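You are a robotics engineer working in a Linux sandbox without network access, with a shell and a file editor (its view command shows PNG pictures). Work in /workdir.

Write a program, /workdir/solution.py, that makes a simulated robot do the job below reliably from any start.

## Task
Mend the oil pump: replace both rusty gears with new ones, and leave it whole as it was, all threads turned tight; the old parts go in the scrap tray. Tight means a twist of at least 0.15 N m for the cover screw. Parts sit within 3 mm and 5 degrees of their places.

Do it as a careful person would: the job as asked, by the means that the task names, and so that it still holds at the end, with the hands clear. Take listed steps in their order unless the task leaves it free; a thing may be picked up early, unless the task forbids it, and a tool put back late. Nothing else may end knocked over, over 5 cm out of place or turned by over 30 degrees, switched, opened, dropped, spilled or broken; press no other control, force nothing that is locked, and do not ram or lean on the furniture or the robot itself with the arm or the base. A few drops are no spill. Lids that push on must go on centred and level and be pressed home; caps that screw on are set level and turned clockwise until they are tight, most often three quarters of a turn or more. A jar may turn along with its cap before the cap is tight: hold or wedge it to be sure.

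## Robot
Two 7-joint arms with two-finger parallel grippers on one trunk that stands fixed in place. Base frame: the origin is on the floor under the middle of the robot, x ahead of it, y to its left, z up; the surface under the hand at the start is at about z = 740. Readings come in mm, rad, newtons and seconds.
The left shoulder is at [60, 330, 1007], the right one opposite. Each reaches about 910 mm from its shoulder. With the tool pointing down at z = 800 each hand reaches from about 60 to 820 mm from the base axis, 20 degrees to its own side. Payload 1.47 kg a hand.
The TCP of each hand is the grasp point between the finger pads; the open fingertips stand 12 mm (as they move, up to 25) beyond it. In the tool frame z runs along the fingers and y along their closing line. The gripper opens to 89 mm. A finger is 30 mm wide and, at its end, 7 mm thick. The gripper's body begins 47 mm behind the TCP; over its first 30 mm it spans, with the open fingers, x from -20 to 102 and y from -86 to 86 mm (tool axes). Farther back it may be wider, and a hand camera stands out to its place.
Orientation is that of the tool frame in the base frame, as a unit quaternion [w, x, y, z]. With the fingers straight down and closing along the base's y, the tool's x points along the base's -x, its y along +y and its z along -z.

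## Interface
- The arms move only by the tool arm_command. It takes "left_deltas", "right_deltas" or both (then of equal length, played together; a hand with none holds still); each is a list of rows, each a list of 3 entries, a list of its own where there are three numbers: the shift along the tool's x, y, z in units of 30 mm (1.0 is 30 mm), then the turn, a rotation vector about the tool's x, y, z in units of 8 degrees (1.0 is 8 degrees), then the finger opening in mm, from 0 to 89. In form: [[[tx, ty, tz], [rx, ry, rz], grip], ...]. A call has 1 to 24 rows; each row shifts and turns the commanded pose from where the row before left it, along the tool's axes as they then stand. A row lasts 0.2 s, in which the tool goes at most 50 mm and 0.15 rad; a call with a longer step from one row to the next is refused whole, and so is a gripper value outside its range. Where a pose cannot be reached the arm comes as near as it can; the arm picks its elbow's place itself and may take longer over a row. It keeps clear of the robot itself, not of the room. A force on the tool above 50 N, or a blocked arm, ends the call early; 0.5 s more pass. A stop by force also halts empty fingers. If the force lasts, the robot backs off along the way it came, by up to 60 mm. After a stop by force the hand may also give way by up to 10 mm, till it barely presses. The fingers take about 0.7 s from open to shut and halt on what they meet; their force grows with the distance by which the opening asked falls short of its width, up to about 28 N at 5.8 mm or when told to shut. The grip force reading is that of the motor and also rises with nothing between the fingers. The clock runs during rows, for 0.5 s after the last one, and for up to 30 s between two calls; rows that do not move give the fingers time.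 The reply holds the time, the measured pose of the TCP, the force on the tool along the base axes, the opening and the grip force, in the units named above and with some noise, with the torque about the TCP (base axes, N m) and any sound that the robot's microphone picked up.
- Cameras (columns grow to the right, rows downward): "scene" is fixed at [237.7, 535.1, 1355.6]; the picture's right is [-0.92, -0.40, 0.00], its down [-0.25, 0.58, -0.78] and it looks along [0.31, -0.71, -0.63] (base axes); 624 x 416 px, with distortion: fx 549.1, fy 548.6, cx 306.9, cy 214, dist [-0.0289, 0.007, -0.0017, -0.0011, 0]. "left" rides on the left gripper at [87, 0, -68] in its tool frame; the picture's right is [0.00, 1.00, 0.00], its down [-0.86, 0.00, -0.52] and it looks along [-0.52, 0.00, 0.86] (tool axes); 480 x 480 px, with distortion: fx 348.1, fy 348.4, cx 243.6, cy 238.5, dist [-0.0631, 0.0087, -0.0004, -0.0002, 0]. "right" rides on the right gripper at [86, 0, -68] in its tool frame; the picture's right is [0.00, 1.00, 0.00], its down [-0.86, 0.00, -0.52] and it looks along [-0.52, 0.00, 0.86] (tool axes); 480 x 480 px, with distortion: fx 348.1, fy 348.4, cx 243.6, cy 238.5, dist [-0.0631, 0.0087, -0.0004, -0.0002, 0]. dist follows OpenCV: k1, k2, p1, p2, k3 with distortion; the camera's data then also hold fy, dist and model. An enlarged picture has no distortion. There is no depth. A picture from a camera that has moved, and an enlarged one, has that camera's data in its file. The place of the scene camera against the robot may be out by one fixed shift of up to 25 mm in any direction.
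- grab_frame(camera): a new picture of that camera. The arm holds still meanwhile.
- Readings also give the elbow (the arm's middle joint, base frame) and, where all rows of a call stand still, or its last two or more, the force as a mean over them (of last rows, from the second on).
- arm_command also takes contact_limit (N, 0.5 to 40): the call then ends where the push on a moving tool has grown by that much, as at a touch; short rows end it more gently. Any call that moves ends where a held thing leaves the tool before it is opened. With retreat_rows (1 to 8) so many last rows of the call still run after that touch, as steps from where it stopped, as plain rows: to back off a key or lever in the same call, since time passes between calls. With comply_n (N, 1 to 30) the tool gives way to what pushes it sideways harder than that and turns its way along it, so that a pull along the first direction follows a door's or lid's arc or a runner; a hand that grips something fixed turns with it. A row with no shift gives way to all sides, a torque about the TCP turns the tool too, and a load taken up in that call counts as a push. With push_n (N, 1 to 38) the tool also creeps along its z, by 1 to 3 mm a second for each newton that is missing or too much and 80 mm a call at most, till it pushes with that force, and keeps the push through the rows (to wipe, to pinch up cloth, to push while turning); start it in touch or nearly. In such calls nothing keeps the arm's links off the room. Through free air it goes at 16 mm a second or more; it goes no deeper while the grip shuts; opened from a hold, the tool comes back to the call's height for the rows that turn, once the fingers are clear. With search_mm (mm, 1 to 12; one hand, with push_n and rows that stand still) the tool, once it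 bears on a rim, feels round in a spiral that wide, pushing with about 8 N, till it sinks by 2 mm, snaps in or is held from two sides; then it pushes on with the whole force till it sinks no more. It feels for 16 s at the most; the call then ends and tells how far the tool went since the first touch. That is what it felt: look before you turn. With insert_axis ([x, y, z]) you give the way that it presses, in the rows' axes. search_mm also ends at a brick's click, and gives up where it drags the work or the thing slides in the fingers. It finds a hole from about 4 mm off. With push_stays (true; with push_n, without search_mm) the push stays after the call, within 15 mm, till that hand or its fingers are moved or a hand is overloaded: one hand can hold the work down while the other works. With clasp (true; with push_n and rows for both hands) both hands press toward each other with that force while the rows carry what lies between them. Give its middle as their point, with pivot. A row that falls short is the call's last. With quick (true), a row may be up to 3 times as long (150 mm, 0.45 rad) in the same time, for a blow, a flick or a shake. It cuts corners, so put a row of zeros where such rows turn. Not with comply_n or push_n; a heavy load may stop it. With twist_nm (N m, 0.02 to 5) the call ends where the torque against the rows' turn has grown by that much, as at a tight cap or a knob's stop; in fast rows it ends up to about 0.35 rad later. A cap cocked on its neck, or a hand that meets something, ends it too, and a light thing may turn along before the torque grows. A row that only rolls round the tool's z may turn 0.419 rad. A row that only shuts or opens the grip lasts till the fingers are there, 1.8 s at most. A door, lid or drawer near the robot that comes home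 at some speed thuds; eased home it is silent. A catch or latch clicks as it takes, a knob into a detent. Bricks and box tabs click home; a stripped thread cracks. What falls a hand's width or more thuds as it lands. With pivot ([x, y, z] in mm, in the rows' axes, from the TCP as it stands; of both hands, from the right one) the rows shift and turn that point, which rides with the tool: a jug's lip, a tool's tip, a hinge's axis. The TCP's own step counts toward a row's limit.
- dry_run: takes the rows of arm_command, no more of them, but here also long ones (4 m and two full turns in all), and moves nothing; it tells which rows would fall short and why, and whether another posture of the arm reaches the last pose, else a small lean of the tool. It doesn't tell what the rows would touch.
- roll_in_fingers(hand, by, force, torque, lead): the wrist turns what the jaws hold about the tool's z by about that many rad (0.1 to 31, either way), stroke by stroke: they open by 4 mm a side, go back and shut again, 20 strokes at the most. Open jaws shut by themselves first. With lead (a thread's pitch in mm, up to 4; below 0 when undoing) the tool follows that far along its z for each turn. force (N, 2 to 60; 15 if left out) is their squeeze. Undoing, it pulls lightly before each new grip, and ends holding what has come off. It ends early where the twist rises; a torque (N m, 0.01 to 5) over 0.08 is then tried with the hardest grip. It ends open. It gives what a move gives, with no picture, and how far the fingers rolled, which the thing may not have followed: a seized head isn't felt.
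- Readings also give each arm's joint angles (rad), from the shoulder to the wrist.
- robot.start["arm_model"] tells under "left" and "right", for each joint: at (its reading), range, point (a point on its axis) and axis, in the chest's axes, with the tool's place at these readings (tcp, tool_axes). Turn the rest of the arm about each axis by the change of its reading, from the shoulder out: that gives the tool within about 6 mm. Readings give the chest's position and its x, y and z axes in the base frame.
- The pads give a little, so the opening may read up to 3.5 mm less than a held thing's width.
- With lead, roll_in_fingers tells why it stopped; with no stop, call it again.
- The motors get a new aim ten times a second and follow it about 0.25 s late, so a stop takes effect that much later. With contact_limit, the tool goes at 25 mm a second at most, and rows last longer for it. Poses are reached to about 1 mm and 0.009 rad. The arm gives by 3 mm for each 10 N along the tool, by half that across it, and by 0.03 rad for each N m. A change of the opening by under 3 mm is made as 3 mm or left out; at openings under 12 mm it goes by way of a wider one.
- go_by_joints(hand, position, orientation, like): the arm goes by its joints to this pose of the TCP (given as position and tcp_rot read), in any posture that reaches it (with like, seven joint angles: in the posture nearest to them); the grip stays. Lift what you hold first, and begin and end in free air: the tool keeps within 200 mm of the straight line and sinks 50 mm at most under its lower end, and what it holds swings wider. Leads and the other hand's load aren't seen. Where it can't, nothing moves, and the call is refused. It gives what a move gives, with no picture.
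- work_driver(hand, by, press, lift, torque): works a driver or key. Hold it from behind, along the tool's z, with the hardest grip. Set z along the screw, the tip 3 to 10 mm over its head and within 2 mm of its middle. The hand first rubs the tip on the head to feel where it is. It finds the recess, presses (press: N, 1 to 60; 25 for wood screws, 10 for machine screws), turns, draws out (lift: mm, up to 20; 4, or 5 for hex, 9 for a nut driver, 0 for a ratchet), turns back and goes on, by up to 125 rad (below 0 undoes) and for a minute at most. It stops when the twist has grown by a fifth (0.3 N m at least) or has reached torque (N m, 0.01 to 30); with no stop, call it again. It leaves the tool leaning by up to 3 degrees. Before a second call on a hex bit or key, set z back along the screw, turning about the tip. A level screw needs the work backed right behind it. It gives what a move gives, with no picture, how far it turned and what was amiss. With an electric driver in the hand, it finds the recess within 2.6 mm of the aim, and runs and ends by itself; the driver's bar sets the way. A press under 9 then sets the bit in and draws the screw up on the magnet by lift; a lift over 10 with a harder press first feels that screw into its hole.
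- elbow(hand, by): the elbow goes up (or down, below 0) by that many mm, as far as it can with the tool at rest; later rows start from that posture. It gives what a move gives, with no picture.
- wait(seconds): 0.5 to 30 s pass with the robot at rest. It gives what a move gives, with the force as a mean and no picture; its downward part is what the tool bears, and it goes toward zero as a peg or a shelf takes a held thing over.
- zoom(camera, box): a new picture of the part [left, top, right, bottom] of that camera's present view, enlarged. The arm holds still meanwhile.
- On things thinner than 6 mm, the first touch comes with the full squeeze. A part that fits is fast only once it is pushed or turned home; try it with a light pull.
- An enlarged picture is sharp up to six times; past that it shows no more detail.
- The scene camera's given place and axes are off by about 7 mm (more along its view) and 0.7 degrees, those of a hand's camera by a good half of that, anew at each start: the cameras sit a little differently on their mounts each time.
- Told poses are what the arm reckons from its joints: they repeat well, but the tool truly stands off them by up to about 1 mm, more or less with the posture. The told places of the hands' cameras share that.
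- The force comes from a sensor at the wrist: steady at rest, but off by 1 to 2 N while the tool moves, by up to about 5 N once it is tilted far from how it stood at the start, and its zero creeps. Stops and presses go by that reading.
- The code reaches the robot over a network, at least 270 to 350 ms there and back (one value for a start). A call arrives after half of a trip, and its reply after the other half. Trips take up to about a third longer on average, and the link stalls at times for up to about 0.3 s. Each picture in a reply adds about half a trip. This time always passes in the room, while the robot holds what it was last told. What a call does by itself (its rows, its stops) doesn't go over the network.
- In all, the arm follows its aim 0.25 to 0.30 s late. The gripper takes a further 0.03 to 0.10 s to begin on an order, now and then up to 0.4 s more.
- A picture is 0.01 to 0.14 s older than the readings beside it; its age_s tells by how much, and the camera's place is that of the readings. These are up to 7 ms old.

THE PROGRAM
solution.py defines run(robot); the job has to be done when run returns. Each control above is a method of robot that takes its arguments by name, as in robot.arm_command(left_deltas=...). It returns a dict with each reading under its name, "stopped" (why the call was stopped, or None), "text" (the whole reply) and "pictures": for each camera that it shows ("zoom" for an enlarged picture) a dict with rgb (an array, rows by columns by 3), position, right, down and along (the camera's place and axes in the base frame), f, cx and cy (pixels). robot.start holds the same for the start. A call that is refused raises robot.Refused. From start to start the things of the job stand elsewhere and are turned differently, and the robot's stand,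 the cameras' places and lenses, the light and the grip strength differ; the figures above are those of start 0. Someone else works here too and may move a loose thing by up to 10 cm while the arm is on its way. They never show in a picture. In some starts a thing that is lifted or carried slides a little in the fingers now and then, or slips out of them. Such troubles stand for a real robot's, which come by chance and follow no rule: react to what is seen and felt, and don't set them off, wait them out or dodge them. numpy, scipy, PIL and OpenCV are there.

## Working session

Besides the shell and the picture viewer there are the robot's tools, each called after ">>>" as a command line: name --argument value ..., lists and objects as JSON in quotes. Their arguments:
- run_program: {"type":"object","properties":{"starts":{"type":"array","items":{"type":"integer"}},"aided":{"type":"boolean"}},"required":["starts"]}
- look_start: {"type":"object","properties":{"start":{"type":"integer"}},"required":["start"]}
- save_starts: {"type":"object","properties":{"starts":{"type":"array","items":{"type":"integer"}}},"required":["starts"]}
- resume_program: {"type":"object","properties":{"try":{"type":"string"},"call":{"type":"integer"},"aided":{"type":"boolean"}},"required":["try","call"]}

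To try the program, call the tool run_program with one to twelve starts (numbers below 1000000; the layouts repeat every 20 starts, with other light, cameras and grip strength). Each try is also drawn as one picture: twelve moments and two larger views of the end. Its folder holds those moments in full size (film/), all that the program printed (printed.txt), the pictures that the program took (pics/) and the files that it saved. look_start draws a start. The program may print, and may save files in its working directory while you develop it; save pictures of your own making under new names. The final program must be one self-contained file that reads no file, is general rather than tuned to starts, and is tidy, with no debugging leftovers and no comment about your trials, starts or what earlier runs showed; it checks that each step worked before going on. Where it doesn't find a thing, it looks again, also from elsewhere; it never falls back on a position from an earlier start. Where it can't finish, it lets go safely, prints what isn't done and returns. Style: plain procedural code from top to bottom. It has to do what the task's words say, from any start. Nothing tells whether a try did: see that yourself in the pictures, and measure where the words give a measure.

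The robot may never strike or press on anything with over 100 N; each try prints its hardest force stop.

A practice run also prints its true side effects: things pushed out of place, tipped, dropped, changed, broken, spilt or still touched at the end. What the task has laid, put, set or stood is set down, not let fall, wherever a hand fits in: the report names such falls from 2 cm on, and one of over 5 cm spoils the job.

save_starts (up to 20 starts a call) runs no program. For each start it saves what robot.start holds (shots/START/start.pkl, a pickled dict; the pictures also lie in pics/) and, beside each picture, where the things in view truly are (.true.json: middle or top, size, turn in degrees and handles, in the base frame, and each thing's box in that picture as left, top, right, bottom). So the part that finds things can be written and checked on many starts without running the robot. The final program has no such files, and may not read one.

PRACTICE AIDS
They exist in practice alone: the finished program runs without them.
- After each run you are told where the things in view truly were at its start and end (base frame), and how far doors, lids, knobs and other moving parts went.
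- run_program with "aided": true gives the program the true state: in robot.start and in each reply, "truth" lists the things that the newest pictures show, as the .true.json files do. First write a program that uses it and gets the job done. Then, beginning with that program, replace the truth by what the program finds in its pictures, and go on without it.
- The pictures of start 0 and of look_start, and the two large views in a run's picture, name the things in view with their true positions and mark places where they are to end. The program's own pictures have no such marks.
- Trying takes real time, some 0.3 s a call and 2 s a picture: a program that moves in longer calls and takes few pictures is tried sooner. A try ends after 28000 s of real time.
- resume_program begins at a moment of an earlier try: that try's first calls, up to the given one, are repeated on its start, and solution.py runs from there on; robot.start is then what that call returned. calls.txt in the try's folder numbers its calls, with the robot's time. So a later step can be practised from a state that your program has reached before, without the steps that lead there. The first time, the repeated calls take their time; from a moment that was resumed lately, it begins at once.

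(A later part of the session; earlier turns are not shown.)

```bash
cd /workdir && ls && wc -l src/*.py && cat dev/ins.py && cat dev/x9.py && cat dev/build.py
```

```text
dev
pics
runs
shots
solution.py
src
src_bak_ctx8
start0
v
  166 src/a_geometry.py
  155 src/b_seeing.py
   80 src/c_models.py
  123 src/d_finding.py
  277 src/e_motion.py
  486 src/f_handling.py
  385 src/g_job.py
 1672 total
"""ins.py run name pic1 pic2 [reach]: replays inspect() on saved pictures"""
exec(open('/workdir/dev/vz.py').read())
exec(open('/workdir/src/e_motion.py').read()); exec(open('/workdir/src/f_handling.py').read())
def replay(run,name,ids,reach,point=None):
    global look,go_over
    ps=[ldp(run,i) for i in ids]
    things.clear(); things.update(ps[0]['things']); fitted.clear(); fitted.update(ps[0]['fitted']); state.update(astray={name},held=None)
    it=iter(ps); look=lambda pts=None: next(it); go_over=lambda *a: ps
    log=[]
    for fn in ('match_resting','match_tumbled'):
        f=ORIG.setdefault(fn,globals()[fn])
        def g(*a,f=f,fn=fn):
            r=f(*a); log.append('%s%.2f'%(fn[6],r[0])); return r
        globals()[fn]=g
    t=time.time(); ok=inspect(name,ps[0]['tool'][0] if point is None else point,reach); kind=kind_of(name)
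    mid=placed(things[name],(BODIES[kind]['points'].max(0)+BODIES[kind]['points'].min(0))/2)
    tn={'key':'hex key','plate':'wear plate','cover':'pump cover'}.get(name,'new gear' if 'new' in name else 'rusty gear')
    tr=sorted([t for p in ps for t in p['truth'] if t['name']==tn and 'centre' in t],key=lambda t:length(np.array(t['centre'])-(mid if ok else ps[0]['tool'][0])))[:1]
    print(run,name,ids,ok,log,(mid.round().tolist(),round(tilt_of(things[name])),name in fitted) if ok else '','T',[(t['centre'],t['tilt']) for t in tr],'%.0fs'%(time.time()-t),flush=True)
    return ps,ok
ORIG={}
if __name__=='__main__' and len(sys.argv)>3:
    ps,ok=replay(sys.argv[1],sys.argv[2],[int(a) for a in sys.argv[3:5]],int(sys.argv[5]) if len(sys.argv)>5 else 80)
    sheet('/workdir/v/a.png',[overlay(p,[(BODIES[kind_of(sys.argv[2])],things[sys.argv[2]])]*ok) for p in ps],2,560)
def dropping(step, *a):
    _log('== step', _D['step'], step.__name__, a, 'real %.0f' % (_tm.time() - _D['t0'])); _save('%02d' % _D['step']); _D['step'] += 1
    _D['armed'] = True
    ok = _attempt(step, *a); _D['armed'] = False
    print('RESULT', step.__name__, a, ok)
    if not ok: raise _Halt()


def prefix():
    for s in [(find_pump,), (calibrate, False), (calibrate, True), (find_things,)] + [(find_new_gear, n) for n in NEW_GEARS]:
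        attempt(*s)


def to_screw(side):
    sight_screw(side, 75)


def experiment():
    prefix()
    for i in range(3):
        dropping(to_screw, SIDES[i % 2]); dropping(stow_key)
"""build.py final | dev [resume=path/ck.pkl] [stop=N] [halt=0] [patch=code]"""
import sys, glob, base64, zlib
src = ''.join(open(f).read() for f in sorted(glob.glob('/workdir/src/*.py')))
if sys.argv[1] == 'dev':
    o = dict(a.split('=', 1) for a in sys.argv[2:])
    cfg = 'HALT_ON_FAIL = %s\n' % o.get('halt', '1')
    if 'resume' in o: cfg += 'RESUME = %r\n' % base64.b64encode(zlib.compress(open(o['resume'], 'rb').read())).decode()
    if 'inject' in o: cfg += 'INJECT = %s\n' % o['inject']
    if 'seed' in o: cfg += 'SEED = %s\n' % o['seed']
    if 'near' in o: cfg += 'NEAR = %s\n' % o['near']
    if 'stop' in o: cfg += 'STOP_AFTER = %s\n' % o['stop']
    src += open('/workdir/dev/wrap.py').read().replace('#CONFIG', cfg).replace('#PATCH', o.get('patch', ''))
    if 'exp' in o: src += open(o['exp']).read() + '\ndef _run(robot):\n    begin(robot)\n    state.update(tries=0, failed=[])\n    experiment()\n'
open('/workdir/solution.py', 'w').write(src)
compile(src, 'solution.py', 'exec'); print(len(src.split('\n')), 'lines')
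```

```bash
cd /workdir && cat src/a_geometry.py src/b_seeing.py
```

```text
import functools
import itertools

import cv2
import numpy as np
from scipy import ndimage
from scipy.optimize import least_squares
from scipy.spatial import ConvexHull
from scipy.spatial.transform import Rotation

TABLE = 740.0
UP = np.array([0.0, 0.0, 1.0])


# ---------------------------------------------------------------- geometry

def turn(axis, degrees):
    """Rotation matrix about 'x', 'y' or 'z'."""
    return Rotation.from_euler(axis, degrees, degrees=True).as_matrix()


def spin(vector):
    """Rotation matrix of a rotation vector in degrees."""
    return Rotation.from_rotvec(vector, degrees=True).as_matrix()


def spin_of(matrix):
    return Rotation.from_matrix(matrix).as_rotvec(degrees=True)


def wrap(angle, period=360.0):
    return (angle + period / 2) % period - period / 2


def heading(vector):
    return np.degrees(np.arctan2(vector[1], vector[0]))


def length(vector):
    return float(np.linalg.norm(vector))


def at_height(point, z):
    return np.array([point[0], point[1], z], float)


def flat_pose(x, y, z, yaw):
    """A pose is a pair of position and rotation matrix."""
    return np.array([x, y, z], float), turn('z', yaw)


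def placed(pose, points):
    return np.asarray(points, float) @ pose[1].T + pose[0]


def local(pose, points):
    return (np.asarray(points, float) - pose[0]) @ pose[1]


def compose(a, b):
    return placed(a, b[0]), a[1] @ b[1]


def relative(a, b):
    return local(a, b[0]), a[1].T @ b[1]


def inverse(pose):
    return -pose[0] @ pose[1], pose[1].T


def raised(pose, height):
    return pose[0] + UP * height, pose[1]


def tilt_of(pose):
    return np.degrees(np.arccos(np.clip(pose[1][2, 2], -1, 1)))


def yaw_of(pose):
    return heading(pose[1][:, 0])


# ---------------------------------------------------------------- shapes

def circle(radius, x=0.0, y=0.0, corners=24):
    angles = np.arange(corners) * 2 * np.pi / corners
    return np.c_[x + radius * np.cos(angles), y + radius * np.sin(angles)]


def mirrored(*quarter):
    return np.array([(x * i, y * j) for x, y in quarter for i in (1, -1) for j in (1, -1)], float)


def box(xs, ys, zs):
    return np.array([(x, y, z) for x in xs for y in ys for z in zs], float)


def prism(outline, low, high):
    return np.vstack([np.c_[outline, np.full(len(outline), z)] for z in (low, high)])


def lathe(*rings, x=0.0):
    """A round solid from its (radius, height) rings."""
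    return np.vstack([np.c_[circle(radius, x), np.full(24, z)] for radius, z in rings])


def bore(radius, x, z):
    """A flat lens that stands for the rim of a hole."""
    return np.vstack([lathe((radius, z + 0.05), x=x), [x, 0, z + 0.6], [x, 0, z - 0.6]])


def shape(solids, spacing, above=-np.inf):
    """Convex solids, with their face planes and with sample points along their edges."""
    planes, samples = [], []
    for corners in solids:
        hull = ConvexHull(corners)
        planes.append(np.unique(hull.equations.round(5), axis=0))
        for face, others in enumerate(hull.neighbors):
            for k, other in enumerate(others):
                first, second = hull.equations[face, :3], hull.equations[other, :3]
                if other < face or first @ second > 0.9999:
                    continue
                a, b = corners[np.delete(hull.simplices[face], k)]
                count = int(np.ceil(length(b - a) / spacing))
                points = [a + (b - a) * (i + 0.5) / count for i in range(count)]
                samples += [[point, (b - a) / count, first, second] for point in points if point[2] > above]
    points, steps, first, second = np.array(samples).transpose(1, 0, 2)
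    return dict(solids=solids, planes=planes, points=points, steps=steps, first=first, second=second)


def corners_of(body, pose):
    return placed(pose, np.vstack(body['solids']))


def distances(body, pose, points):
    """From each point to the body; too small rather than too large, and below zero inside."""
    points = local(pose, points)
    return np.min([(points @ planes[:, :3].T + planes[:, 3]).max(1) for planes in body['planes']], axis=0)


def gap(one, other):
    """The distance between two pairs of body and pose."""
    return min(distances(*a, placed(b[1], b[0]['points'])).min() for a, b in ((one, other), (other, one)))


def in_sight(body, points, eye, margin=-0.02):
    """Which of the points the body, grown by the margin, leaves open to the eye; all in the body's frame."""
    clear = np.ones(len(points), bool)
    for planes in body['planes']:
        near, far = points @ planes[:, :3].T + planes[:, 3] - margin, planes[:, :3] @ eye + planes[:, 3]
        crossing = near / np.where(near == far, 1e-9, near - far)
        enters = np.where(far < near, crossing, 0).max(1).clip(0)
        leaves = np.where(far >= near, crossing, 1).min(1)
        clear &= enters >= leaves
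    return clear


def seen_edges(body, pose, eye):
    """Indices of the edge samples that show from the eye, as outline or as a sharp crease."""
    eye = local(pose, eye)
    rays = eye - body['points']
    first, second = (body['first'] * rays).sum(1) > 0, (body['second'] * rays).sum(1) > 0
    sharp = (body['first'] * body['second']).sum(1) < 0.75
    index = np.flatnonzero((first != second) | (first & second & sharp))
    return index[in_sight(body, body['points'][index], eye)]


# ---------------------------------------------------------------- pictures and edge fitting

EDGE_CONTRAST = 0.035


def corrected(picture, correction):
    """The picture with its camera shifted (mm) and turned (degrees) in the camera's own axes."""
    return dict(picture, camera=compose(picture['camera'], (correction[:3], spin(correction[3:]))))


def to_pixels(picture, points):
    inside = local(picture['camera'], points)
    x, y = np.moveaxis(inside[..., :2] / np.maximum(inside[..., 2:], 1), -1, 0).clip(-1.5, 1.5)
    k1, k2, p1, p2 = picture['dist'][:4]
    square = x * x + y * y
    radial = 1 + k1 * square + k2 * square ** 2
    return np.stack([x * radial + 2 * p1 * x * y + p2 * (square + 2 * x * x),
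                     y * radial + 2 * p2 * x * y + p1 * (square + 2 * y * y)], -1) * picture['focal'] + picture['centre']


def sample(image, pixels, border=cv2.BORDER_CONSTANT):
    return cv2.remap(image, pixels.astype(np.float32), None, cv2.INTER_LINEAR, borderMode=border)


def ground(centre, half, step):
    """A level square of points about the centre, indexed by x and y."""
    offsets = np.arange(-round(half / step), round(half / step) + 1) * step
    return np.stack(np.meshgrid(offsets, offsets, [0.0], indexing='ij'), -1)[:, :, 0] + centre


def edge_field(picture, grid, step):
    """Edge directions of the picture laid on a level grid, as doubled angles of length 0 to 1."""
    pixels = to_pixels(picture, grid)
    coarseness = length(pixels[len(grid) // 2 + 1, len(grid) // 2] - pixels[len(grid) // 2, len(grid) // 2])
    image = sample(cv2.GaussianBlur(picture['image'], (0, 0), max(0.5, 0.45 * coarseness)), pixels, cv2.BORDER_REPLICATE)
    along, across = np.gradient(image, axis=(0, 1))
    field = np.dstack([(along ** 2 - across ** 2).sum(2), (2 * along * across).sum(2)]) / 3
    field /= np.linalg.norm(field, axis=2, keepdims=True) + EDGE_CONTRAST ** 2
    field *= sample(picture['open'], pixels)[..., None]
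    return cv2.GaussianBlur(field.astype(np.float32), (0, 0), 0.7)


def search(body, poses, pictures, reach, step, rises=(0,)):
    """Slides each pose level by up to reach, at each rise; gives (match, pose) at the best place of each, best first."""
    middle = placed(poses[0], (body['points'].max(0) + body['points'].min(0)) / 2)
    size = int(0.62 * length(np.ptp(body['points'], axis=0)) / step) + 2
    span = int(reach / step)
    grid = ground(middle, (size + span) * step, step)
    fields = [[edge_field(picture, grid + rise * UP, step) for rise in rises] for picture in pictures]
    results = []
    for pose in poses:
        total, weight = 0, 0
        for picture, layers in zip(pictures, fields):
            eye = picture['camera'][0]
            index = seen_edges(body, pose, eye)
            ends = [placed(pose, body['points'][index] + side * body['steps'][index]) - eye for side in (-0.5, 0.5)]
            a, b = [(eye + end * (middle[2] - eye[2]) / end[:, 2:] - middle)[:, :2] / step for end in ends]
            dx, dy = (b - a).T
            sizes = np.hypot(dx, dy) + 1e-6
            cells = np.round((a + b) / 2).astype(int).clip(-size, size) + size
            pattern = np.zeros((2 * size + 1, 2 * size + 1, 2), np.float32)
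            np.add.at(pattern, tuple(cells.T), np.c_[dy * dy - dx * dx, -2 * dx * dy] / sizes[:, None])
            total = total + np.array([cv2.matchTemplate(field, pattern, cv2.TM_CCORR) for field in layers])
            weight += sizes.sum()
        layer, i, j = np.unravel_index(total.argmax(), total.shape)
        results.append((total.max() / weight, (pose[0] + [(i - span) * step, (j - span) * step, rises[layer]], pose[1])))
    return sorted(results, key=lambda result: -result[0])


def trace_edges(body, pose, picture, reach):
    """Looks across each visible edge, up to reach mm to both sides, for its place in the picture."""
    index = seen_edges(body, pose, picture['camera'][0])
    points = body['points'][index]
    pixels = to_pixels(picture, placed(pose, points))
    along = to_pixels(picture, placed(pose, points + body['steps'][index])) - pixels
    sizes = np.linalg.norm(along, axis=1) + 1e-6
    normals = along[:, ::-1] * [1, -1] / sizes[:, None]
    scale = picture['focal'][0] / length(placed(pose, points.mean(0)) - picture['camera'][0])
    width = max(reach * scale, 1.5)
    offsets = np.arange(-np.ceil(width) - 2, np.ceil(width) + 2.1, 0.5)
    lines = pixels[:, None] + offsets[:, None] * normals[:, None]
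    colours = sum(sample(picture['image'], lines + side * along[:, None], cv2.BORDER_REPLICATE) for side in (-0.33, 0, 0.33)) / 3
    contrast = np.sqrt((ndimage.gaussian_filter1d(colours, 1.6, axis=1, order=1, mode='nearest') ** 2).mean(2)) * 4
    peaks = contrast[:, 1:-1] * (contrast[:, 1:-1] >= contrast[:, :-2]) * (contrast[:, 1:-1] > contrast[:, 2:])
    best = (np.sqrt(peaks) * np.exp(-(offsets[1:-1] / width) ** 2)).argmax(1) + 1
    before, top, after = (contrast[np.arange(len(best)), best + i] for i in (-1, 0, 1))
    shifts = offsets[best] + 0.5 * ((after - before) / (2 * (2 * top - before - after) + 1e-9)).clip(-0.5, 0.5)
    shown = sample(picture['open'], pixels[:, None])[:, 0] * sizes / scale
    strength = top ** 2 / (top ** 2 + EDGE_CONTRAST ** 2) * (abs(shifts) < width)
    for screen, place in picture.get('screens', ()):
        clear = in_sight(screen, local(place, placed(pose, points)), local(place, picture['camera'][0]), 1)
        shown, strength = shown * np.where(clear, 1, 0.3), strength * clear
    return dict(points=points, pixels=pixels + shifts[:, None] * normals, normals=normals / scale,
                weights=shown * strength, shown=shown, misses=shifts / scale, grain=max(0.25, 0.6 / scale))


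def fit(body, arrange, spreads, reaches, numbers=None):
    """Finds the numbers for which arrange(numbers), a pose and its pictures, puts the body's edges on those seen.

    Gives the numbers and the share of the edges that were met."""
    spreads = np.array(spreads, float)
    numbers = np.zeros(len(spreads)) if numbers is None else numbers
    for reach in reaches:
        pose, pictures = arrange(numbers)
        traces = [trace_edges(body, pose, picture, reach) for picture in pictures]

        def misses(trial):
            pose, pictures = arrange(trial)
            parts = [0.5 * trial / spreads]
            for picture, trace in zip(pictures, traces):
                miss = ((to_pixels(picture, placed(pose, trace['points'])) - trace['pixels']) * trace['normals']).sum(1)
                soft = max(trace['grain'], 0.35 * reach)
                parts.append(np.sign(miss) * soft * np.sqrt(trace['weights'] * np.log1p((miss / soft) ** 2)))
            return np.concatenate(parts)

        numbers = least_squares(misses, numbers, x_scale=spreads, max_nfev=6).x
    pose, pictures = arrange(numbers)
    traces = [trace_edges(body, pose, picture, reaches[-1]) for picture in pictures]
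    met = sum(trace['weights'] @ np.exp(-0.5 * (trace['misses'] / trace['grain'] / 1.5) ** 2) for trace in traces)
    return numbers, met / (sum(trace['shown'].sum() for trace in traces) + 1)


def nudged(pose, numbers):
    """The pose shifted by x, y and turned about z, and with six numbers also raised and leaned."""
    x, y, yaw, z, lean_x, lean_y = np.r_[numbers, 0, 0, 0, 0][:6]
    return pose[0] + [x, y, z], spin([lean_x, lean_y, yaw]) @ pose[1]


def settle(body, pose, pictures, reaches, spreads=(5, 5, 8)):
    numbers, share = fit(body, lambda numbers: (nudged(pose, numbers), pictures), spreads, reaches)
    return share, nudged(pose, numbers)


def camera_error(body, pose, pictures):
    """From views of one fixed body with the hand rolled differently: (share, camera correction, body's pose)."""
    def arrange(numbers):
        return nudged(pose, numbers[:3]), [corrected(picture, numbers[3:]) for picture in pictures]

    spreads = np.array([5, 5, 3, 5, 5, 8, 0.5, 0.5, 0.5])
    corners = body['points'][::15]
    targets = []
    for picture in pictures:
        rough = search(body, [nudged(pose, [0, 0, yaw]) for yaw in (0, -3, 3)], [picture], 30, 1.5)[0][1]
        targets.append(to_pixels(picture, placed(settle(body, rough, [picture], [5, 3, 2, 1], (5, 5, 3, 8, 1, 1))[1], corners)))

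    def misses(numbers):
        pose, views = arrange(numbers)
        pixels = [to_pixels(view, placed(pose, corners)) for view in views]
        return np.r_[0.2 * (np.array(pixels) - targets).ravel(), numbers / spreads]

    numbers = least_squares(misses, np.zeros(9), x_scale=spreads, loss='soft_l1', f_scale=0.5).x
    numbers, share = fit(body, arrange, spreads, [2.5, 1.5, 1, 0.7], numbers)
    return share, numbers[3:], arrange(numbers)[0]
```

```bash
cd /workdir && cat src/c_models.py src/d_finding.py src/e_motion.py
```

```text
# ---------------------------------------------------------------- the things of the job (mm)

SCREW_SPAN, SEAT_SPAN, PITCH = 44.5, 15.0, 1.25
HOUSING_TOP, PLATE_TOP, COVER_TOP = 56.0, 62.0, 78.0
HEAD_TOP, SOCKET_DEPTH, THREAD_LENGTH = 86.6, 5.6, 7.5
GEAR_SEAT, KEY_DEPTH = 48.0, 5.5
OUTLINE = mirrored((26, 26.8), (33, 25), (53.5, 7), (55.1, 0))
BASE = [prism(mirrored((80, 55)), 0, 10), prism(circle(10, 0, 34.5), -39.5, 39.5)[:, [0, 2, 1]]]
BASE += [prism(circle(4.9, x, y, 6), 10, 16.5) for x, y in mirrored((69, 44))]
SIDES = (-1, 1)


def boss(z):
    return np.vstack([prism(mirrored((23.6, 6.2), (21, 9.2)), z, z + 11.5), prism(mirrored((21, 6.4)), z, z + 15)])


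PUMP_COVERED = shape(BASE + [prism(OUTLINE, 10, COVER_TOP), prism(mirrored((21, 6.4)), COVER_TOP, 93)], 3)
PUMP_SHUT = shape(PUMP_COVERED['solids'] + [prism(circle(6.4, side * SCREW_SPAN), COVER_TOP, 86) for side in SIDES], 3)
PUMP_PLATED = shape(BASE + [prism(OUTLINE, 10, PLATE_TOP)] + [bore(5.2, side * SCREW_SPAN, PLATE_TOP) for side in SIDES]
                    + [lathe((6, PLATE_TOP), (6, 71), (5, 72), x=side * SEAT_SPAN) for side in SIDES], 3)
PUMP_OPEN = shape(BASE + [prism(OUTLINE, 10, HOUSING_TOP)] + [bore(radius, side * x, HOUSING_TOP) for side in SIDES
                                                              for radius, x in ((4.2, SCREW_SPAN), (19.6, SEAT_SPAN))], 3)
PLATE = shape([prism(OUTLINE, 0, 6)] + [bore(radius, side * x, 6) for side in SIDES
                                        for radius, x in ((5.2, SCREW_SPAN), (7, SEAT_SPAN))], 3)
COVER = shape([prism(OUTLINE, 0, 16), boss(16)], 3)
HEAD = shape([lathe((6.58, -8), (6.58, -0.45), (6.15, 0)), bore(3.75, 0, 0)], 1.5)

TOOTH = np.vstack([prism(np.array([(r, side * half) for r, half in rim for side in SIDES]), low, high) for rim, low, high in (
    (((10.5, 1.2), (14.5, 1.3), (17.9, 0.45)), -12.2, 7), (((10.5, 1.1), (14.5, 1.15), (17.35, 0.25)), -13.5, 8.5))])
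GEAR_SOLIDS = [TOOTH @ turn('z', 36 * k).T for k in range(10)]
GEAR_SOLIDS += [lathe((11, -13.5), (11, 8.5)), lathe((5, -24.5), (6, -23.5), (6, 23.5), (5, 24.5))]
GEAR, GEAR_SEATED = shape(GEAR_SOLIDS, 2.5), shape(GEAR_SOLIDS, 2, above=7.5)
TEETH = shape([prism(circle(18.3, corners=12), -13.5, 8.5)], 4)

KEY_HANDLE = np.vstack([prism(mirrored((9, 3), (4, 8)), -27, 27), prism(mirrored((3.9, 2.9)), -32, 32)])
KEY_SHAFT = np.vstack([prism(circle(3.43, corners=6), 1.2, 70), prism(circle(2.2, corners=6), 0, 70)])
KEY = shape([KEY_HANDLE[:, ::-1] + [0, 0, 75.4], KEY_SHAFT, lathe((4.3, 52.4), (8.2, 67.4))], 2)
KEY_BLOCK = shape([prism(mirrored((30, 30)), 0, 39.5)], 3)
GEAR_BLOCK = shape([prism(mirrored((55, 50)), 0, 30)], 4)
TRAY = shape([box((-60, 60), (-55, 55), (0, 4))] + [box((side * 56, side * 60), (-55, 55), (0, 30)) for side in SIDES]
             + [box((-60, 60), (side * 51, side * 55), (0, 30)) for side in SIDES], 4)
LEAFLET = shape([(sheet - [0, 0, 66]) @ turn('y', 30).T + [0, 0, 57] for sheet in (
    box((0, 1), (-85, 335), (0, 141)), box((-0.1, 0), (-68.5, 68.5), (19, 113)), box((-0.1, 0), (76, 229), (8, 141)))], 6)


SEATS = {'plate': flat_pose(0, 0, HOUSING_TOP, 0), 'cover': flat_pose(0, 0, PLATE_TOP, 0)}
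RESTS = {'gear': (0, 44, 90, 125, 180), 'key': (90,), 'plate': (0,), 'cover': (0,)}
BODIES = {'cover': COVER, 'plate': PLATE, 'gear': GEAR, 'key': KEY, 'key block': KEY_BLOCK, 'tray': TRAY}
BULKS = {kind: shape(solids, 10) for kind, solids in {
    'pump': BASE + [prism(OUTLINE, 10, HOUSING_TOP)],
    'cover': COVER['solids'] + [prism(circle(6.5, side * SCREW_SPAN, corners=8), -16, 33) for side in SIDES],
    'plate': PLATE['solids'][:1],
    'gear': TEETH['solids'] + [prism(circle(6.2, corners=8), -24.5, 24.5)],
    'key': KEY['solids'][:2], 'key block': KEY_BLOCK['solids'], 'gear block': GEAR_BLOCK['solids'], 'tray': TRAY['solids'],
    'leaflet': [np.array([(x, y, z) for x, z in ((-35, 0), (118, 266), (162, 0)) for y in (-87, 337)], float)]}.items()}


def fingertip(opening):
    """How far the fingers reach beyond the TCP."""
    return np.interp(opening, (0, 25, 40, 55, 70, 89), (24.8, 25.4, 24.2, 22.2, 18.7, 12.4))


def hand_solids(opening):
    """The gripper in its tool frame: fingertips, fingers and knuckles, then body, camera and wrist."""
    tip = fingertip(opening)
    solids = []
    for side in SIDES:
        inner = side * opening / 2
        solids += [box((-15, 15), (inner, inner + side * 7), (tip - 8, tip)),
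                   box((-15, 15), (inner, inner + side * 14), (tip - 40, tip - 8)),
                   box((-19, 19), (inner + side * 3, inner + side * 40), (-47, tip - 38))]
    return solids + [box((-22, 104), (-45, 45), (-100, -47)), box((-22, 40), (-86, 86), (-100, -47)),
                     box((-78, 60), (-55, 55), (-200, -110)), prism(circle(75, corners=8), -310, -205)]


@functools.cache
def hand_bulk(opening):
    return shape(hand_solids(opening), 12)


# ---------------------------------------------------------------- finding things in pictures

def without(picture, solids, margin=0):
    """The picture with the parts that these solids cover left out."""
    shown = picture['open'].copy()
    for corners in solids:
        outline = cv2.convexHull(to_pixels(picture, corners).round().astype(np.int32))
        cv2.fillConvexPoly(shown, outline, 0)
        cv2.polylines(shown, [outline], True, 0, 2 * margin + 1)
    return dict(picture, open=shown)


def tints(picture):
    """Log ratios of red to green and of green to blue, counted from the bench's own colour."""
    image = np.log(cv2.GaussianBlur(picture['image'], (0, 0), 1) + 0.02)
    ratios = image[..., :2] - image[..., 1:]
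    light = image[..., 1] * picture['open'] - 9 * (1 - picture['open'])
    return ratios - np.median(ratios[light > np.percentile(light, 60)], axis=0)


def colour_cue(low, high):
    return lambda picture: ((tints(picture) > low) & (tints(picture) < high)).all(2).astype(np.float32)


def metal_cue(picture):
    """How crowded with crisp edges the picture is."""
    grey = cv2.GaussianBlur(picture['image'].mean(2), (0, 0), 0.6)
    crisp = abs(grey - cv2.GaussianBlur(grey, (0, 0), 1.5)) / np.median(grey[picture['open'] > 0])
    return (crisp / 0.06).clip(0, 1) ** 2


def likely_places(pictures, cue, grid, radius, count):
    """The points of a level grid where most views show the cue, strongest first."""
    radius /= length(grid[1, 0] - grid[0, 0])
    total, views = 0, 0
    for picture in pictures:
        pixels = to_pixels(picture, grid)
        shown = sample(picture['open'], pixels)
        total, views = total + shown * sample(cue(picture), pixels), views + shown
    score = ndimage.gaussian_filter(total, radius / 2) / (ndimage.gaussian_filter(views, radius / 2) + 0.5)
    peaks = np.argwhere((score == ndimage.maximum_filter(score, int(3 * radius))) & (score > 0.03))
    return [grid[i, j] for i, j in sorted(peaks, key=lambda peak: -score[tuple(peak)])[:count]]


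def match(body, poses, pictures, reach, step, spreads=(5, 5, 8, 1.5)):
    """Share of edges met and pose, for the best of these poses once slid and fitted."""
    rough = search(body, poses, pictures, reach, step)[0][1]
    return settle(body, rough, pictures, step * np.array([2.5, 1.5, 0.9, 0.5]), spreads)


def showing(pictures, point):
    pixels = [to_pixels(picture, np.array([[point]])) for picture in pictures]
    return [picture for picture, pixel in zip(pictures, pixels) if sample(picture['open'], pixel)[0, 0] > 0.5]


BLUE = colour_cue((-0.5, -0.6), (-0.06, -0.15))
RED = colour_cue((0.3, -0.4), (1.5, 0.1))
BRASS = colour_cue((0.03, 0.22), (0.35, 0.9))
WOOD = colour_cue((0.07, 0.05), (0.3, 0.4))
LOOKS = {
    'pump': (PUMP_SHUT, BLUE, 10, 70, range(-180, 0, 10)),
    'tray': (TRAY, RED, 10, 55, range(-180, 0, 6)),
    'gear block': (GEAR_BLOCK, WOOD, 30, 50, range(-180, 0, 6)),
    'key block': (KEY_BLOCK, WOOD, 35, 28, range(-135, -45, 9)),
    'leaflet': (LEAFLET, BLUE, 57, 45, range(-36, 37, 4))}
TUMBLES = {'gear': (180, 12, (0, 18), 1.2), 'key': (180, 12, range(0, 180, 15), 2.5),
           'plate': (90, 15, range(0, 180, 6), 3), 'cover': (60, 15, range(0, 180, 6), 3)}


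def discover(name, pictures, middle):
    """Tries a thing's shape wherever the pictures show its colour round the middle; gives the best share and pose."""
    body, cue, height, radius, yaws = LOOKS[name]
    best = 0, None
    for point in likely_places(pictures, cue, ground(at_height(middle, TABLE + height), 420, 4), radius, 5):
        views = showing(pictures, point)
        for reach in (45, 10) if views else ():
            share, pose = match(body, [flat_pose(*point[:2], TABLE, yaw) for yaw in yaws], views, reach, 2.5)
            point = pose[0]
            best = max(best, (share, pose), key=lambda found: found[0])
    return best


def on_bench(body, pose):
    return raised(pose, TABLE - corners_of(body, pose)[:, 2].min())


def centred(body, point, rotation):
    """The pose that has the middle of the body at the point."""
    return point - rotation @ (body['points'].max(0) + body['points'].min(0)) / 2, rotation


def match_resting(kind, pictures, point, reach):
    """Tries all the ways in which a thing can rest on the bare bench near the point."""
    body, found = BODIES[kind], []
    step, spacing, spreads = (0.8, 10, (3, 3, 6, 1.5, 2, 2)) if kind == 'gear' else (1.5, 4, (5, 5, 8, 1.5))
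    for tilt, roll in [(tilt, 90) for tilt in RESTS[kind]] + [(90, 0)] * (kind == 'gear'):
        yaws = range(0, 360, spacing) if tilt % 180 else range(0, 36, 6) if kind == 'gear' else range(0, 180, spacing)
        poses = [on_bench(body, centred(body, point, turn('z', yaw) @ turn('y', tilt) @ turn('z', roll))) for yaw in yaws]
        found.append(match(body, poses, pictures, reach, step, spreads))
    share, pose = max(found, key=lambda result: result[0])
    return share, on_bench(body, pose)


def match_tumbled(kind, pictures, point, reach, rises):
    """Tries a thing in every attitude and at every rise over the point, then fits the likeliest few of each place."""
    body, (steepest, spacing, rolls, step) = BODIES[kind], TUMBLES[kind]
    rotations = [turn('z', yaw) @ turn('y', tilt) @ turn('z', roll) for tilt in range(0, steepest + 1, spacing) for roll in rolls
                 for yaw in np.linspace(0, 360, 1 + int(360 / spacing * np.sin(np.radians(tilt))), endpoint=False)]
    chosen = []
    for _, pose in search(body, [centred(body, point, rotation) for rotation in rotations], pictures, reach, step, rises):
        if len(chosen) < 24 and sum(length(pose[0] - other[0]) < 12 for other in chosen) < 6:
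            if corners_of(body, pose)[:, 2].min() > TABLE - 12:
                chosen.append(pose)

    def refined(pose):
        return settle(body, pose, pictures, np.geomspace(2.5 * step, 0.5, 6), (4, 4, 8, 4, 8, 8))

    best = max(map(refined, chosen), key=lambda result: result[0], default=(0, None))
    if kind == 'gear' and chosen:
        return max(best, refined(compose(best[1], (-5 * UP, turn('x', 180)))), key=lambda result: result[0])
    return best


# ---------------------------------------------------------------- the robot

SHOULDERS = {'left': np.array([60.0, 330.0, 1007.0]), 'right': np.array([60.0, -330.0, 1007.0])}
OUTWARD = {'left': 1, 'right': -1}
HANDS = tuple(SHOULDERS)
DOWN = np.diag([-1.0, 1.0, -1.0])

state = {}    # the robot, its latest reply, the hand in use and what that hand holds
things = {}   # name: pose, for all that is known and not in the hand
fitted = {}   # name: pose in the pump's frame, for the parts that sit in the pump


class Mishap(Exception):
    """A step did not come out as it should; the message says what was seen or felt."""


def kind_of(name):
    return 'gear' if name.startswith(('old gear', 'new gear')) else name


def call(control, **arguments):
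    reply = getattr(state['robot'], control)(**arguments)
    if 'time_s' in reply:
        state.update(reply=reply, at_rest=control == 'wait')
    return reply


def reading(name, hand=None):
    return np.array(state['reply'][f"{hand or state['hand']}_{name}"], float)


def tool(hand=None):
    return reading('position', hand), Rotation.from_quat(np.roll(reading('tcp_rot', hand), -1)).as_matrix()


def come_to_rest():
    if not state['at_rest']:
        call('wait', seconds=0.5)


def hand_pose(position, yaw, pitch=0):
    """A tool that points down; a pitch above zero lifts the side with the camera."""
    return np.array(position, float), turn('z', yaw) @ turn('y', pitch) @ DOWN


def rolled_pose(hand, position, roll):
    """The same with the yaw counted from the arm's own direction."""
    return hand_pose(position, heading(position - SHOULDERS[hand]) + roll)


def arm_state(hand, pose):
    """The reach that the arm has to spare at this pose, and the wrist's roll, which cannot pass 0 or 360."""
    x, y, z = local(pose, SHOULDERS[hand]) + [0, 0, 247]
    return 638 - np.hypot(np.hypot(x, y) - 76, z), heading([x, y]) % 360


def wrist_bend(hand, pose):
    """About how far the tool is bent from the forearm; at zero the wrist flips over and loses much of its reach."""
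    x, y, z = local(pose, SHOULDERS[hand]) + [0, 0, 247]
    span = np.hypot(np.hypot(x, y) - 76, z)
    inner = np.arccos(np.clip((351 ** 2 + span ** 2 - 298 ** 2) / (2 * 351 * span), -1, 1))
    return 77 + np.degrees(np.arcsin(z / span) - inner)


def within_reach(hand, pose, spare=4):
    """The pose, drawn level toward the shoulder as far as needed."""
    inward = at_height(SHOULDERS[hand] - pose[0], 0)
    for _ in range(6):
        pose = pose[0] + max(0, spare - arm_state(hand, pose)[0]) * inward / length(inward), pose[1]
    return pose


def reaching(point, hands=HANDS):
    """The hands that can work straight down on this point."""
    return [hand for hand in hands if arm_state(hand, hand_pose(at_height(point, TABLE + 150), 0))[0] > 4]


def stance(pose, roll):
    """Six numbers that a move can blend: the position, the yaw as the wrist counts it, and the lean."""
    quaternion = Rotation.from_matrix(pose[1] @ DOWN).as_quat()
    yaw = 2 * heading([quaternion[3], quaternion[2]])
    about = heading(pose[0] - SHOULDERS[state['hand']]) + roll
    return np.r_[pose[0], about + wrap(yaw - about), spin_of(turn('z', -yaw) @ pose[1] @ DOWN)[:2]]


def stances(goal):
    """The stance of the hand in use, now and at the goal."""
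    roll = 180 + OUTWARD[state['hand']] * np.degrees(reading('joint angles')[6])
    return stance(tool(), roll), stance(goal, arm_state(state['hand'], goal)[1])


def line(start, end, step=40):
    """The poses of the rows from one stance to another."""
    change = end - start
    count = max(1, int(np.ceil(max(length(change[:3]) / step, (abs(change[3]) + length(change[4:])) / 8.2))))
    blends = [start + change * (i + 1) / count for i in range(count)]
    return [(blend[:3], turn('z', blend[3]) @ spin([*blend[4:], 0]) @ DOWN) for blend in blends]


def row(shift=(0, 0, 0), rotation=(0, 0, 0), opening=None):
    return [[float(mm) / 30 for mm in shift], [float(degrees) / 8 for degrees in rotation],
            float(state['opening'] if opening is None else opening)]


def rows_through(poses):
    steps = [relative(a, b) for a, b in zip([tool()] + poses, poses)]
    return [row(shift, spin_of(rotation)) for shift, rotation in steps]


def play(rows, **limits):
    """Runs rows on the hand in use; gives the reason if they were stopped."""
    for first in range(0, len(rows), 24):
        stopped = call('arm_command', **{state['hand'] + '_deltas': rows[first:first + 24]}, **limits)['stopped']
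        if state['held'] and (reading('width') < state['width'] - 6 or 'left the tool' in (stopped or '')):
            name, state['held'] = state['held'], None
            things[name] = compose(tool(), state['hold'])
            state['astray'].add(name)
            raise Mishap(f'the {name} has left the fingers')
        if stopped:
            return stopped
    return None


def move(goal, step=40, **limits):
    """Goes straight to the goal; gives the reason if it was stopped."""
    start, end = stances(goal)
    end[3] = start[3] + wrap(end[3] - start[3])
    return play(rows_through(line(start, end, step)), **limits)


def set_opening(opening):
    state['opening'] = opening
    play([row()])


def moving_bulks(pose, opening):
    bulks = [(hand_bulk(int(opening)), pose)]
    return bulks + [(BULKS[kind_of(state['held'])], compose(pose, state['hold']))] if state['held'] else bulks


def room(bulks, ignore=()):
    """The least distance from these bodies to the known things."""
    return min([gap(bulk, (BULKS[kind_of(name)], pose)) for bulk in bulks for name, pose in things.items()
                if name not in ignore], default=np.inf)


def lowest(bulks):
    return min(corners_of(*bulk)[:, 2].min() for bulk in bulks)


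def raise_elbow():
    """Rolling the wrist lets the elbow drift aside, which brings the shoulder near its limit."""
    if abs(reading('joint angles')[2]) > 0.5:
        call('elbow', hand=state['hand'], by=250)


def travel(goal, opening=None):
    """Goes up, over and down to the goal at the lowest clear height; empty fingers take the opening on the way."""
    hand = state['hand']
    raise_elbow()
    start, end = stances(goal)
    widths = [state['width']] if state['held'] else {state['opening'], opening or state['opening']}
    for height in np.arange(min(start[2], end[2]), 1120, 12):
        corners = [start] + [np.r_[ends[:2], max(ends[2], height), ends[3:]] for ends in (start, end)] + [end]
        rise, over, fall = ([within_reach(hand, pose, 2) for pose in line(a, b)] for a, b in zip(corners, corners[1:]))
        sweep = (moving_bulks(pose, width) for pose in line(corners[1], corners[2], 25) + rise[-1:] for width in widths)
        if all(lowest(bulks) > TABLE + 12 and room(bulks) > 16 for bulks in sweep):
            break
    rise = rise + rise[-1:] if corners[1][2] > start[2] + 1 else []
    fall = over[-1:] + fall if corners[2][2] > end[2] + 1 else []
    rows = rows_through(rise + over + fall)
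    if opening is not None:
        state['opening'] = opening
        rows[len(rise):] = [[shift, rotation, float(opening)] for shift, rotation, _ in rows[len(rise):]]
    stopped = play(rows)
    shift, rotation = relative(tool(), goal)
    if stopped or length(shift) > 8 or length(spin_of(rotation)) > 4:
        state['failed'].append(goal)
        raise Mishap(f'the {hand} hand did not get to its goal ({stopped or "it fell short"})')
    raise_elbow()


def park():
    outward = OUTWARD[state['hand']]
    travel(hand_pose([280, 400 * outward, 1080], 50 * outward), 60)


def use(hand):
    """One hand works at a time while the other waits aside."""
    if hand != state['hand']:
        park()
        state.update(hand=hand, opening=60)


def ease(hand, pose, opening, ignore=()):
    """How comfortable this pose is for the hand, by room, reach and turning; None where it will not do."""
    spare, roll = arm_state(hand, pose)
    spare = min(spare, arm_state(hand, raised(pose, 55))[0])
    bulks, lean = moving_bulks(pose, opening), 180 - tilt_of(pose)
    if spare < 3 or not 20 < roll < 340 or wrist_bend(hand, pose) < 10 or lowest(bulks[:1]) < TABLE + lean / 10:
        return None
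    if any(length(pose[0][:2] - failed[0][:2]) < 15 and length(spin_of(pose[1].T @ failed[1])) < 12 for failed in state['failed']):
        return None
    free = room(bulks, ignore)
    if free < max(0.5, 2 - state['tries'] / 2):
        return None
    effort = abs(roll - arm_state(hand, tool(hand))[1]) / 90 + lean / 8 + 3 * (hand != state['hand'])
    return min(free, 18) + min(spare, 30) / 5 - effort


def easiest(hands, poses, opening, ignore=()):
    """The best pair of hand and pose, or None."""
    scored = [(ease(hand, pose, opening, ignore), hand, pose) for hand in hands for pose in poses]
    best = max((entry for entry in scored if entry[0] is not None), key=lambda entry: entry[0], default=None)
    return best and best[1:]


# ---------------------------------------------------------------- looking

def axes_of(data):
    return Rotation.from_matrix(np.array([data['right'], data['down'], data['along']], float).T).as_matrix()


def lens_of(data):
    return dict(focal=np.array([data['f'], data.get('fy', data['f'])]), centre=np.array([data['cx'], data['cy']]),
                dist=data.get('dist', np.zeros(5)), frame=len(data['rgb']))


def picture_from(hand, data):
    """A hand camera's picture with its corrected place, and with the fingers left out."""
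    mount = state['mounts'][hand]
    pose = reading('position', hand), axes_of(data) @ mount[1].T
    image = data['rgb'].astype(np.float32) / 160
    picture = dict(lens_of(data), image=image, tool=pose, camera=compose(pose, mount),
                   open=np.pad(np.ones(image.shape[:2], np.float32)[2:-2, 2:-2], 2))
    fingers = [placed(pose, solid) for solid in hand_solids(reading('width', hand))[:6]]
    return without(corrected(picture, state['corrections'][hand]), fingers, 2)


def look(points=None):
    """A picture by the hand in use, enlarged round the points if there are any."""
    hand = state['hand']
    come_to_rest()
    if points is None:
        return picture_from(hand, call('grab_frame', camera=hand)['pictures'][hand])
    view = dict(state['lenses'][hand], camera=compose(tool(), state['mounts'][hand]))
    pixels, frame = to_pixels(corrected(view, state['corrections'][hand]), points), view['frame']
    half = int(np.clip(np.ptp(pixels, axis=0).max() / 2 + 8, frame / 12, frame / 2))
    x, y = (int(np.clip(middle, half, frame - half)) for middle in (pixels.min(0) + pixels.max(0)) / 2)
    return picture_from(hand, call('zoom', camera=hand, box=[x - half, y - half, x + half, y + half])['pictures']['zoom'])


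def around(point, radius):
    return point + radius * np.vstack([np.eye(3), -np.eye(3)])


def apart_from(picture, names, margin=3):
    """The picture with these things left out."""
    return without(picture, [placed(things[name], solid) for name in names for solid in BULKS[kind_of(name)]['solids']], margin)


def past_load(picture):
    """The picture with what the hand holds left out."""
    if not state['held']:
        return picture
    kind, pose = kind_of(state['held']), compose(picture['tool'], state['hold'])
    return without(picture, [placed(pose, solid) for solid in BULKS[kind]['solids']], 4)


def among_things(picture, name):
    """The picture made ready for seeing one thing: other gears are left out, and the rest hide what is behind them."""
    others = [other for other in things if other != name and other not in state['astray']]
    gears = [other for other in others if kind_of(other) == 'gear']
    screens = [(BULKS[other], things[other]) for other in others if other not in gears]
    return dict(apart_from(past_load(picture), gears, 1), screens=screens)
```

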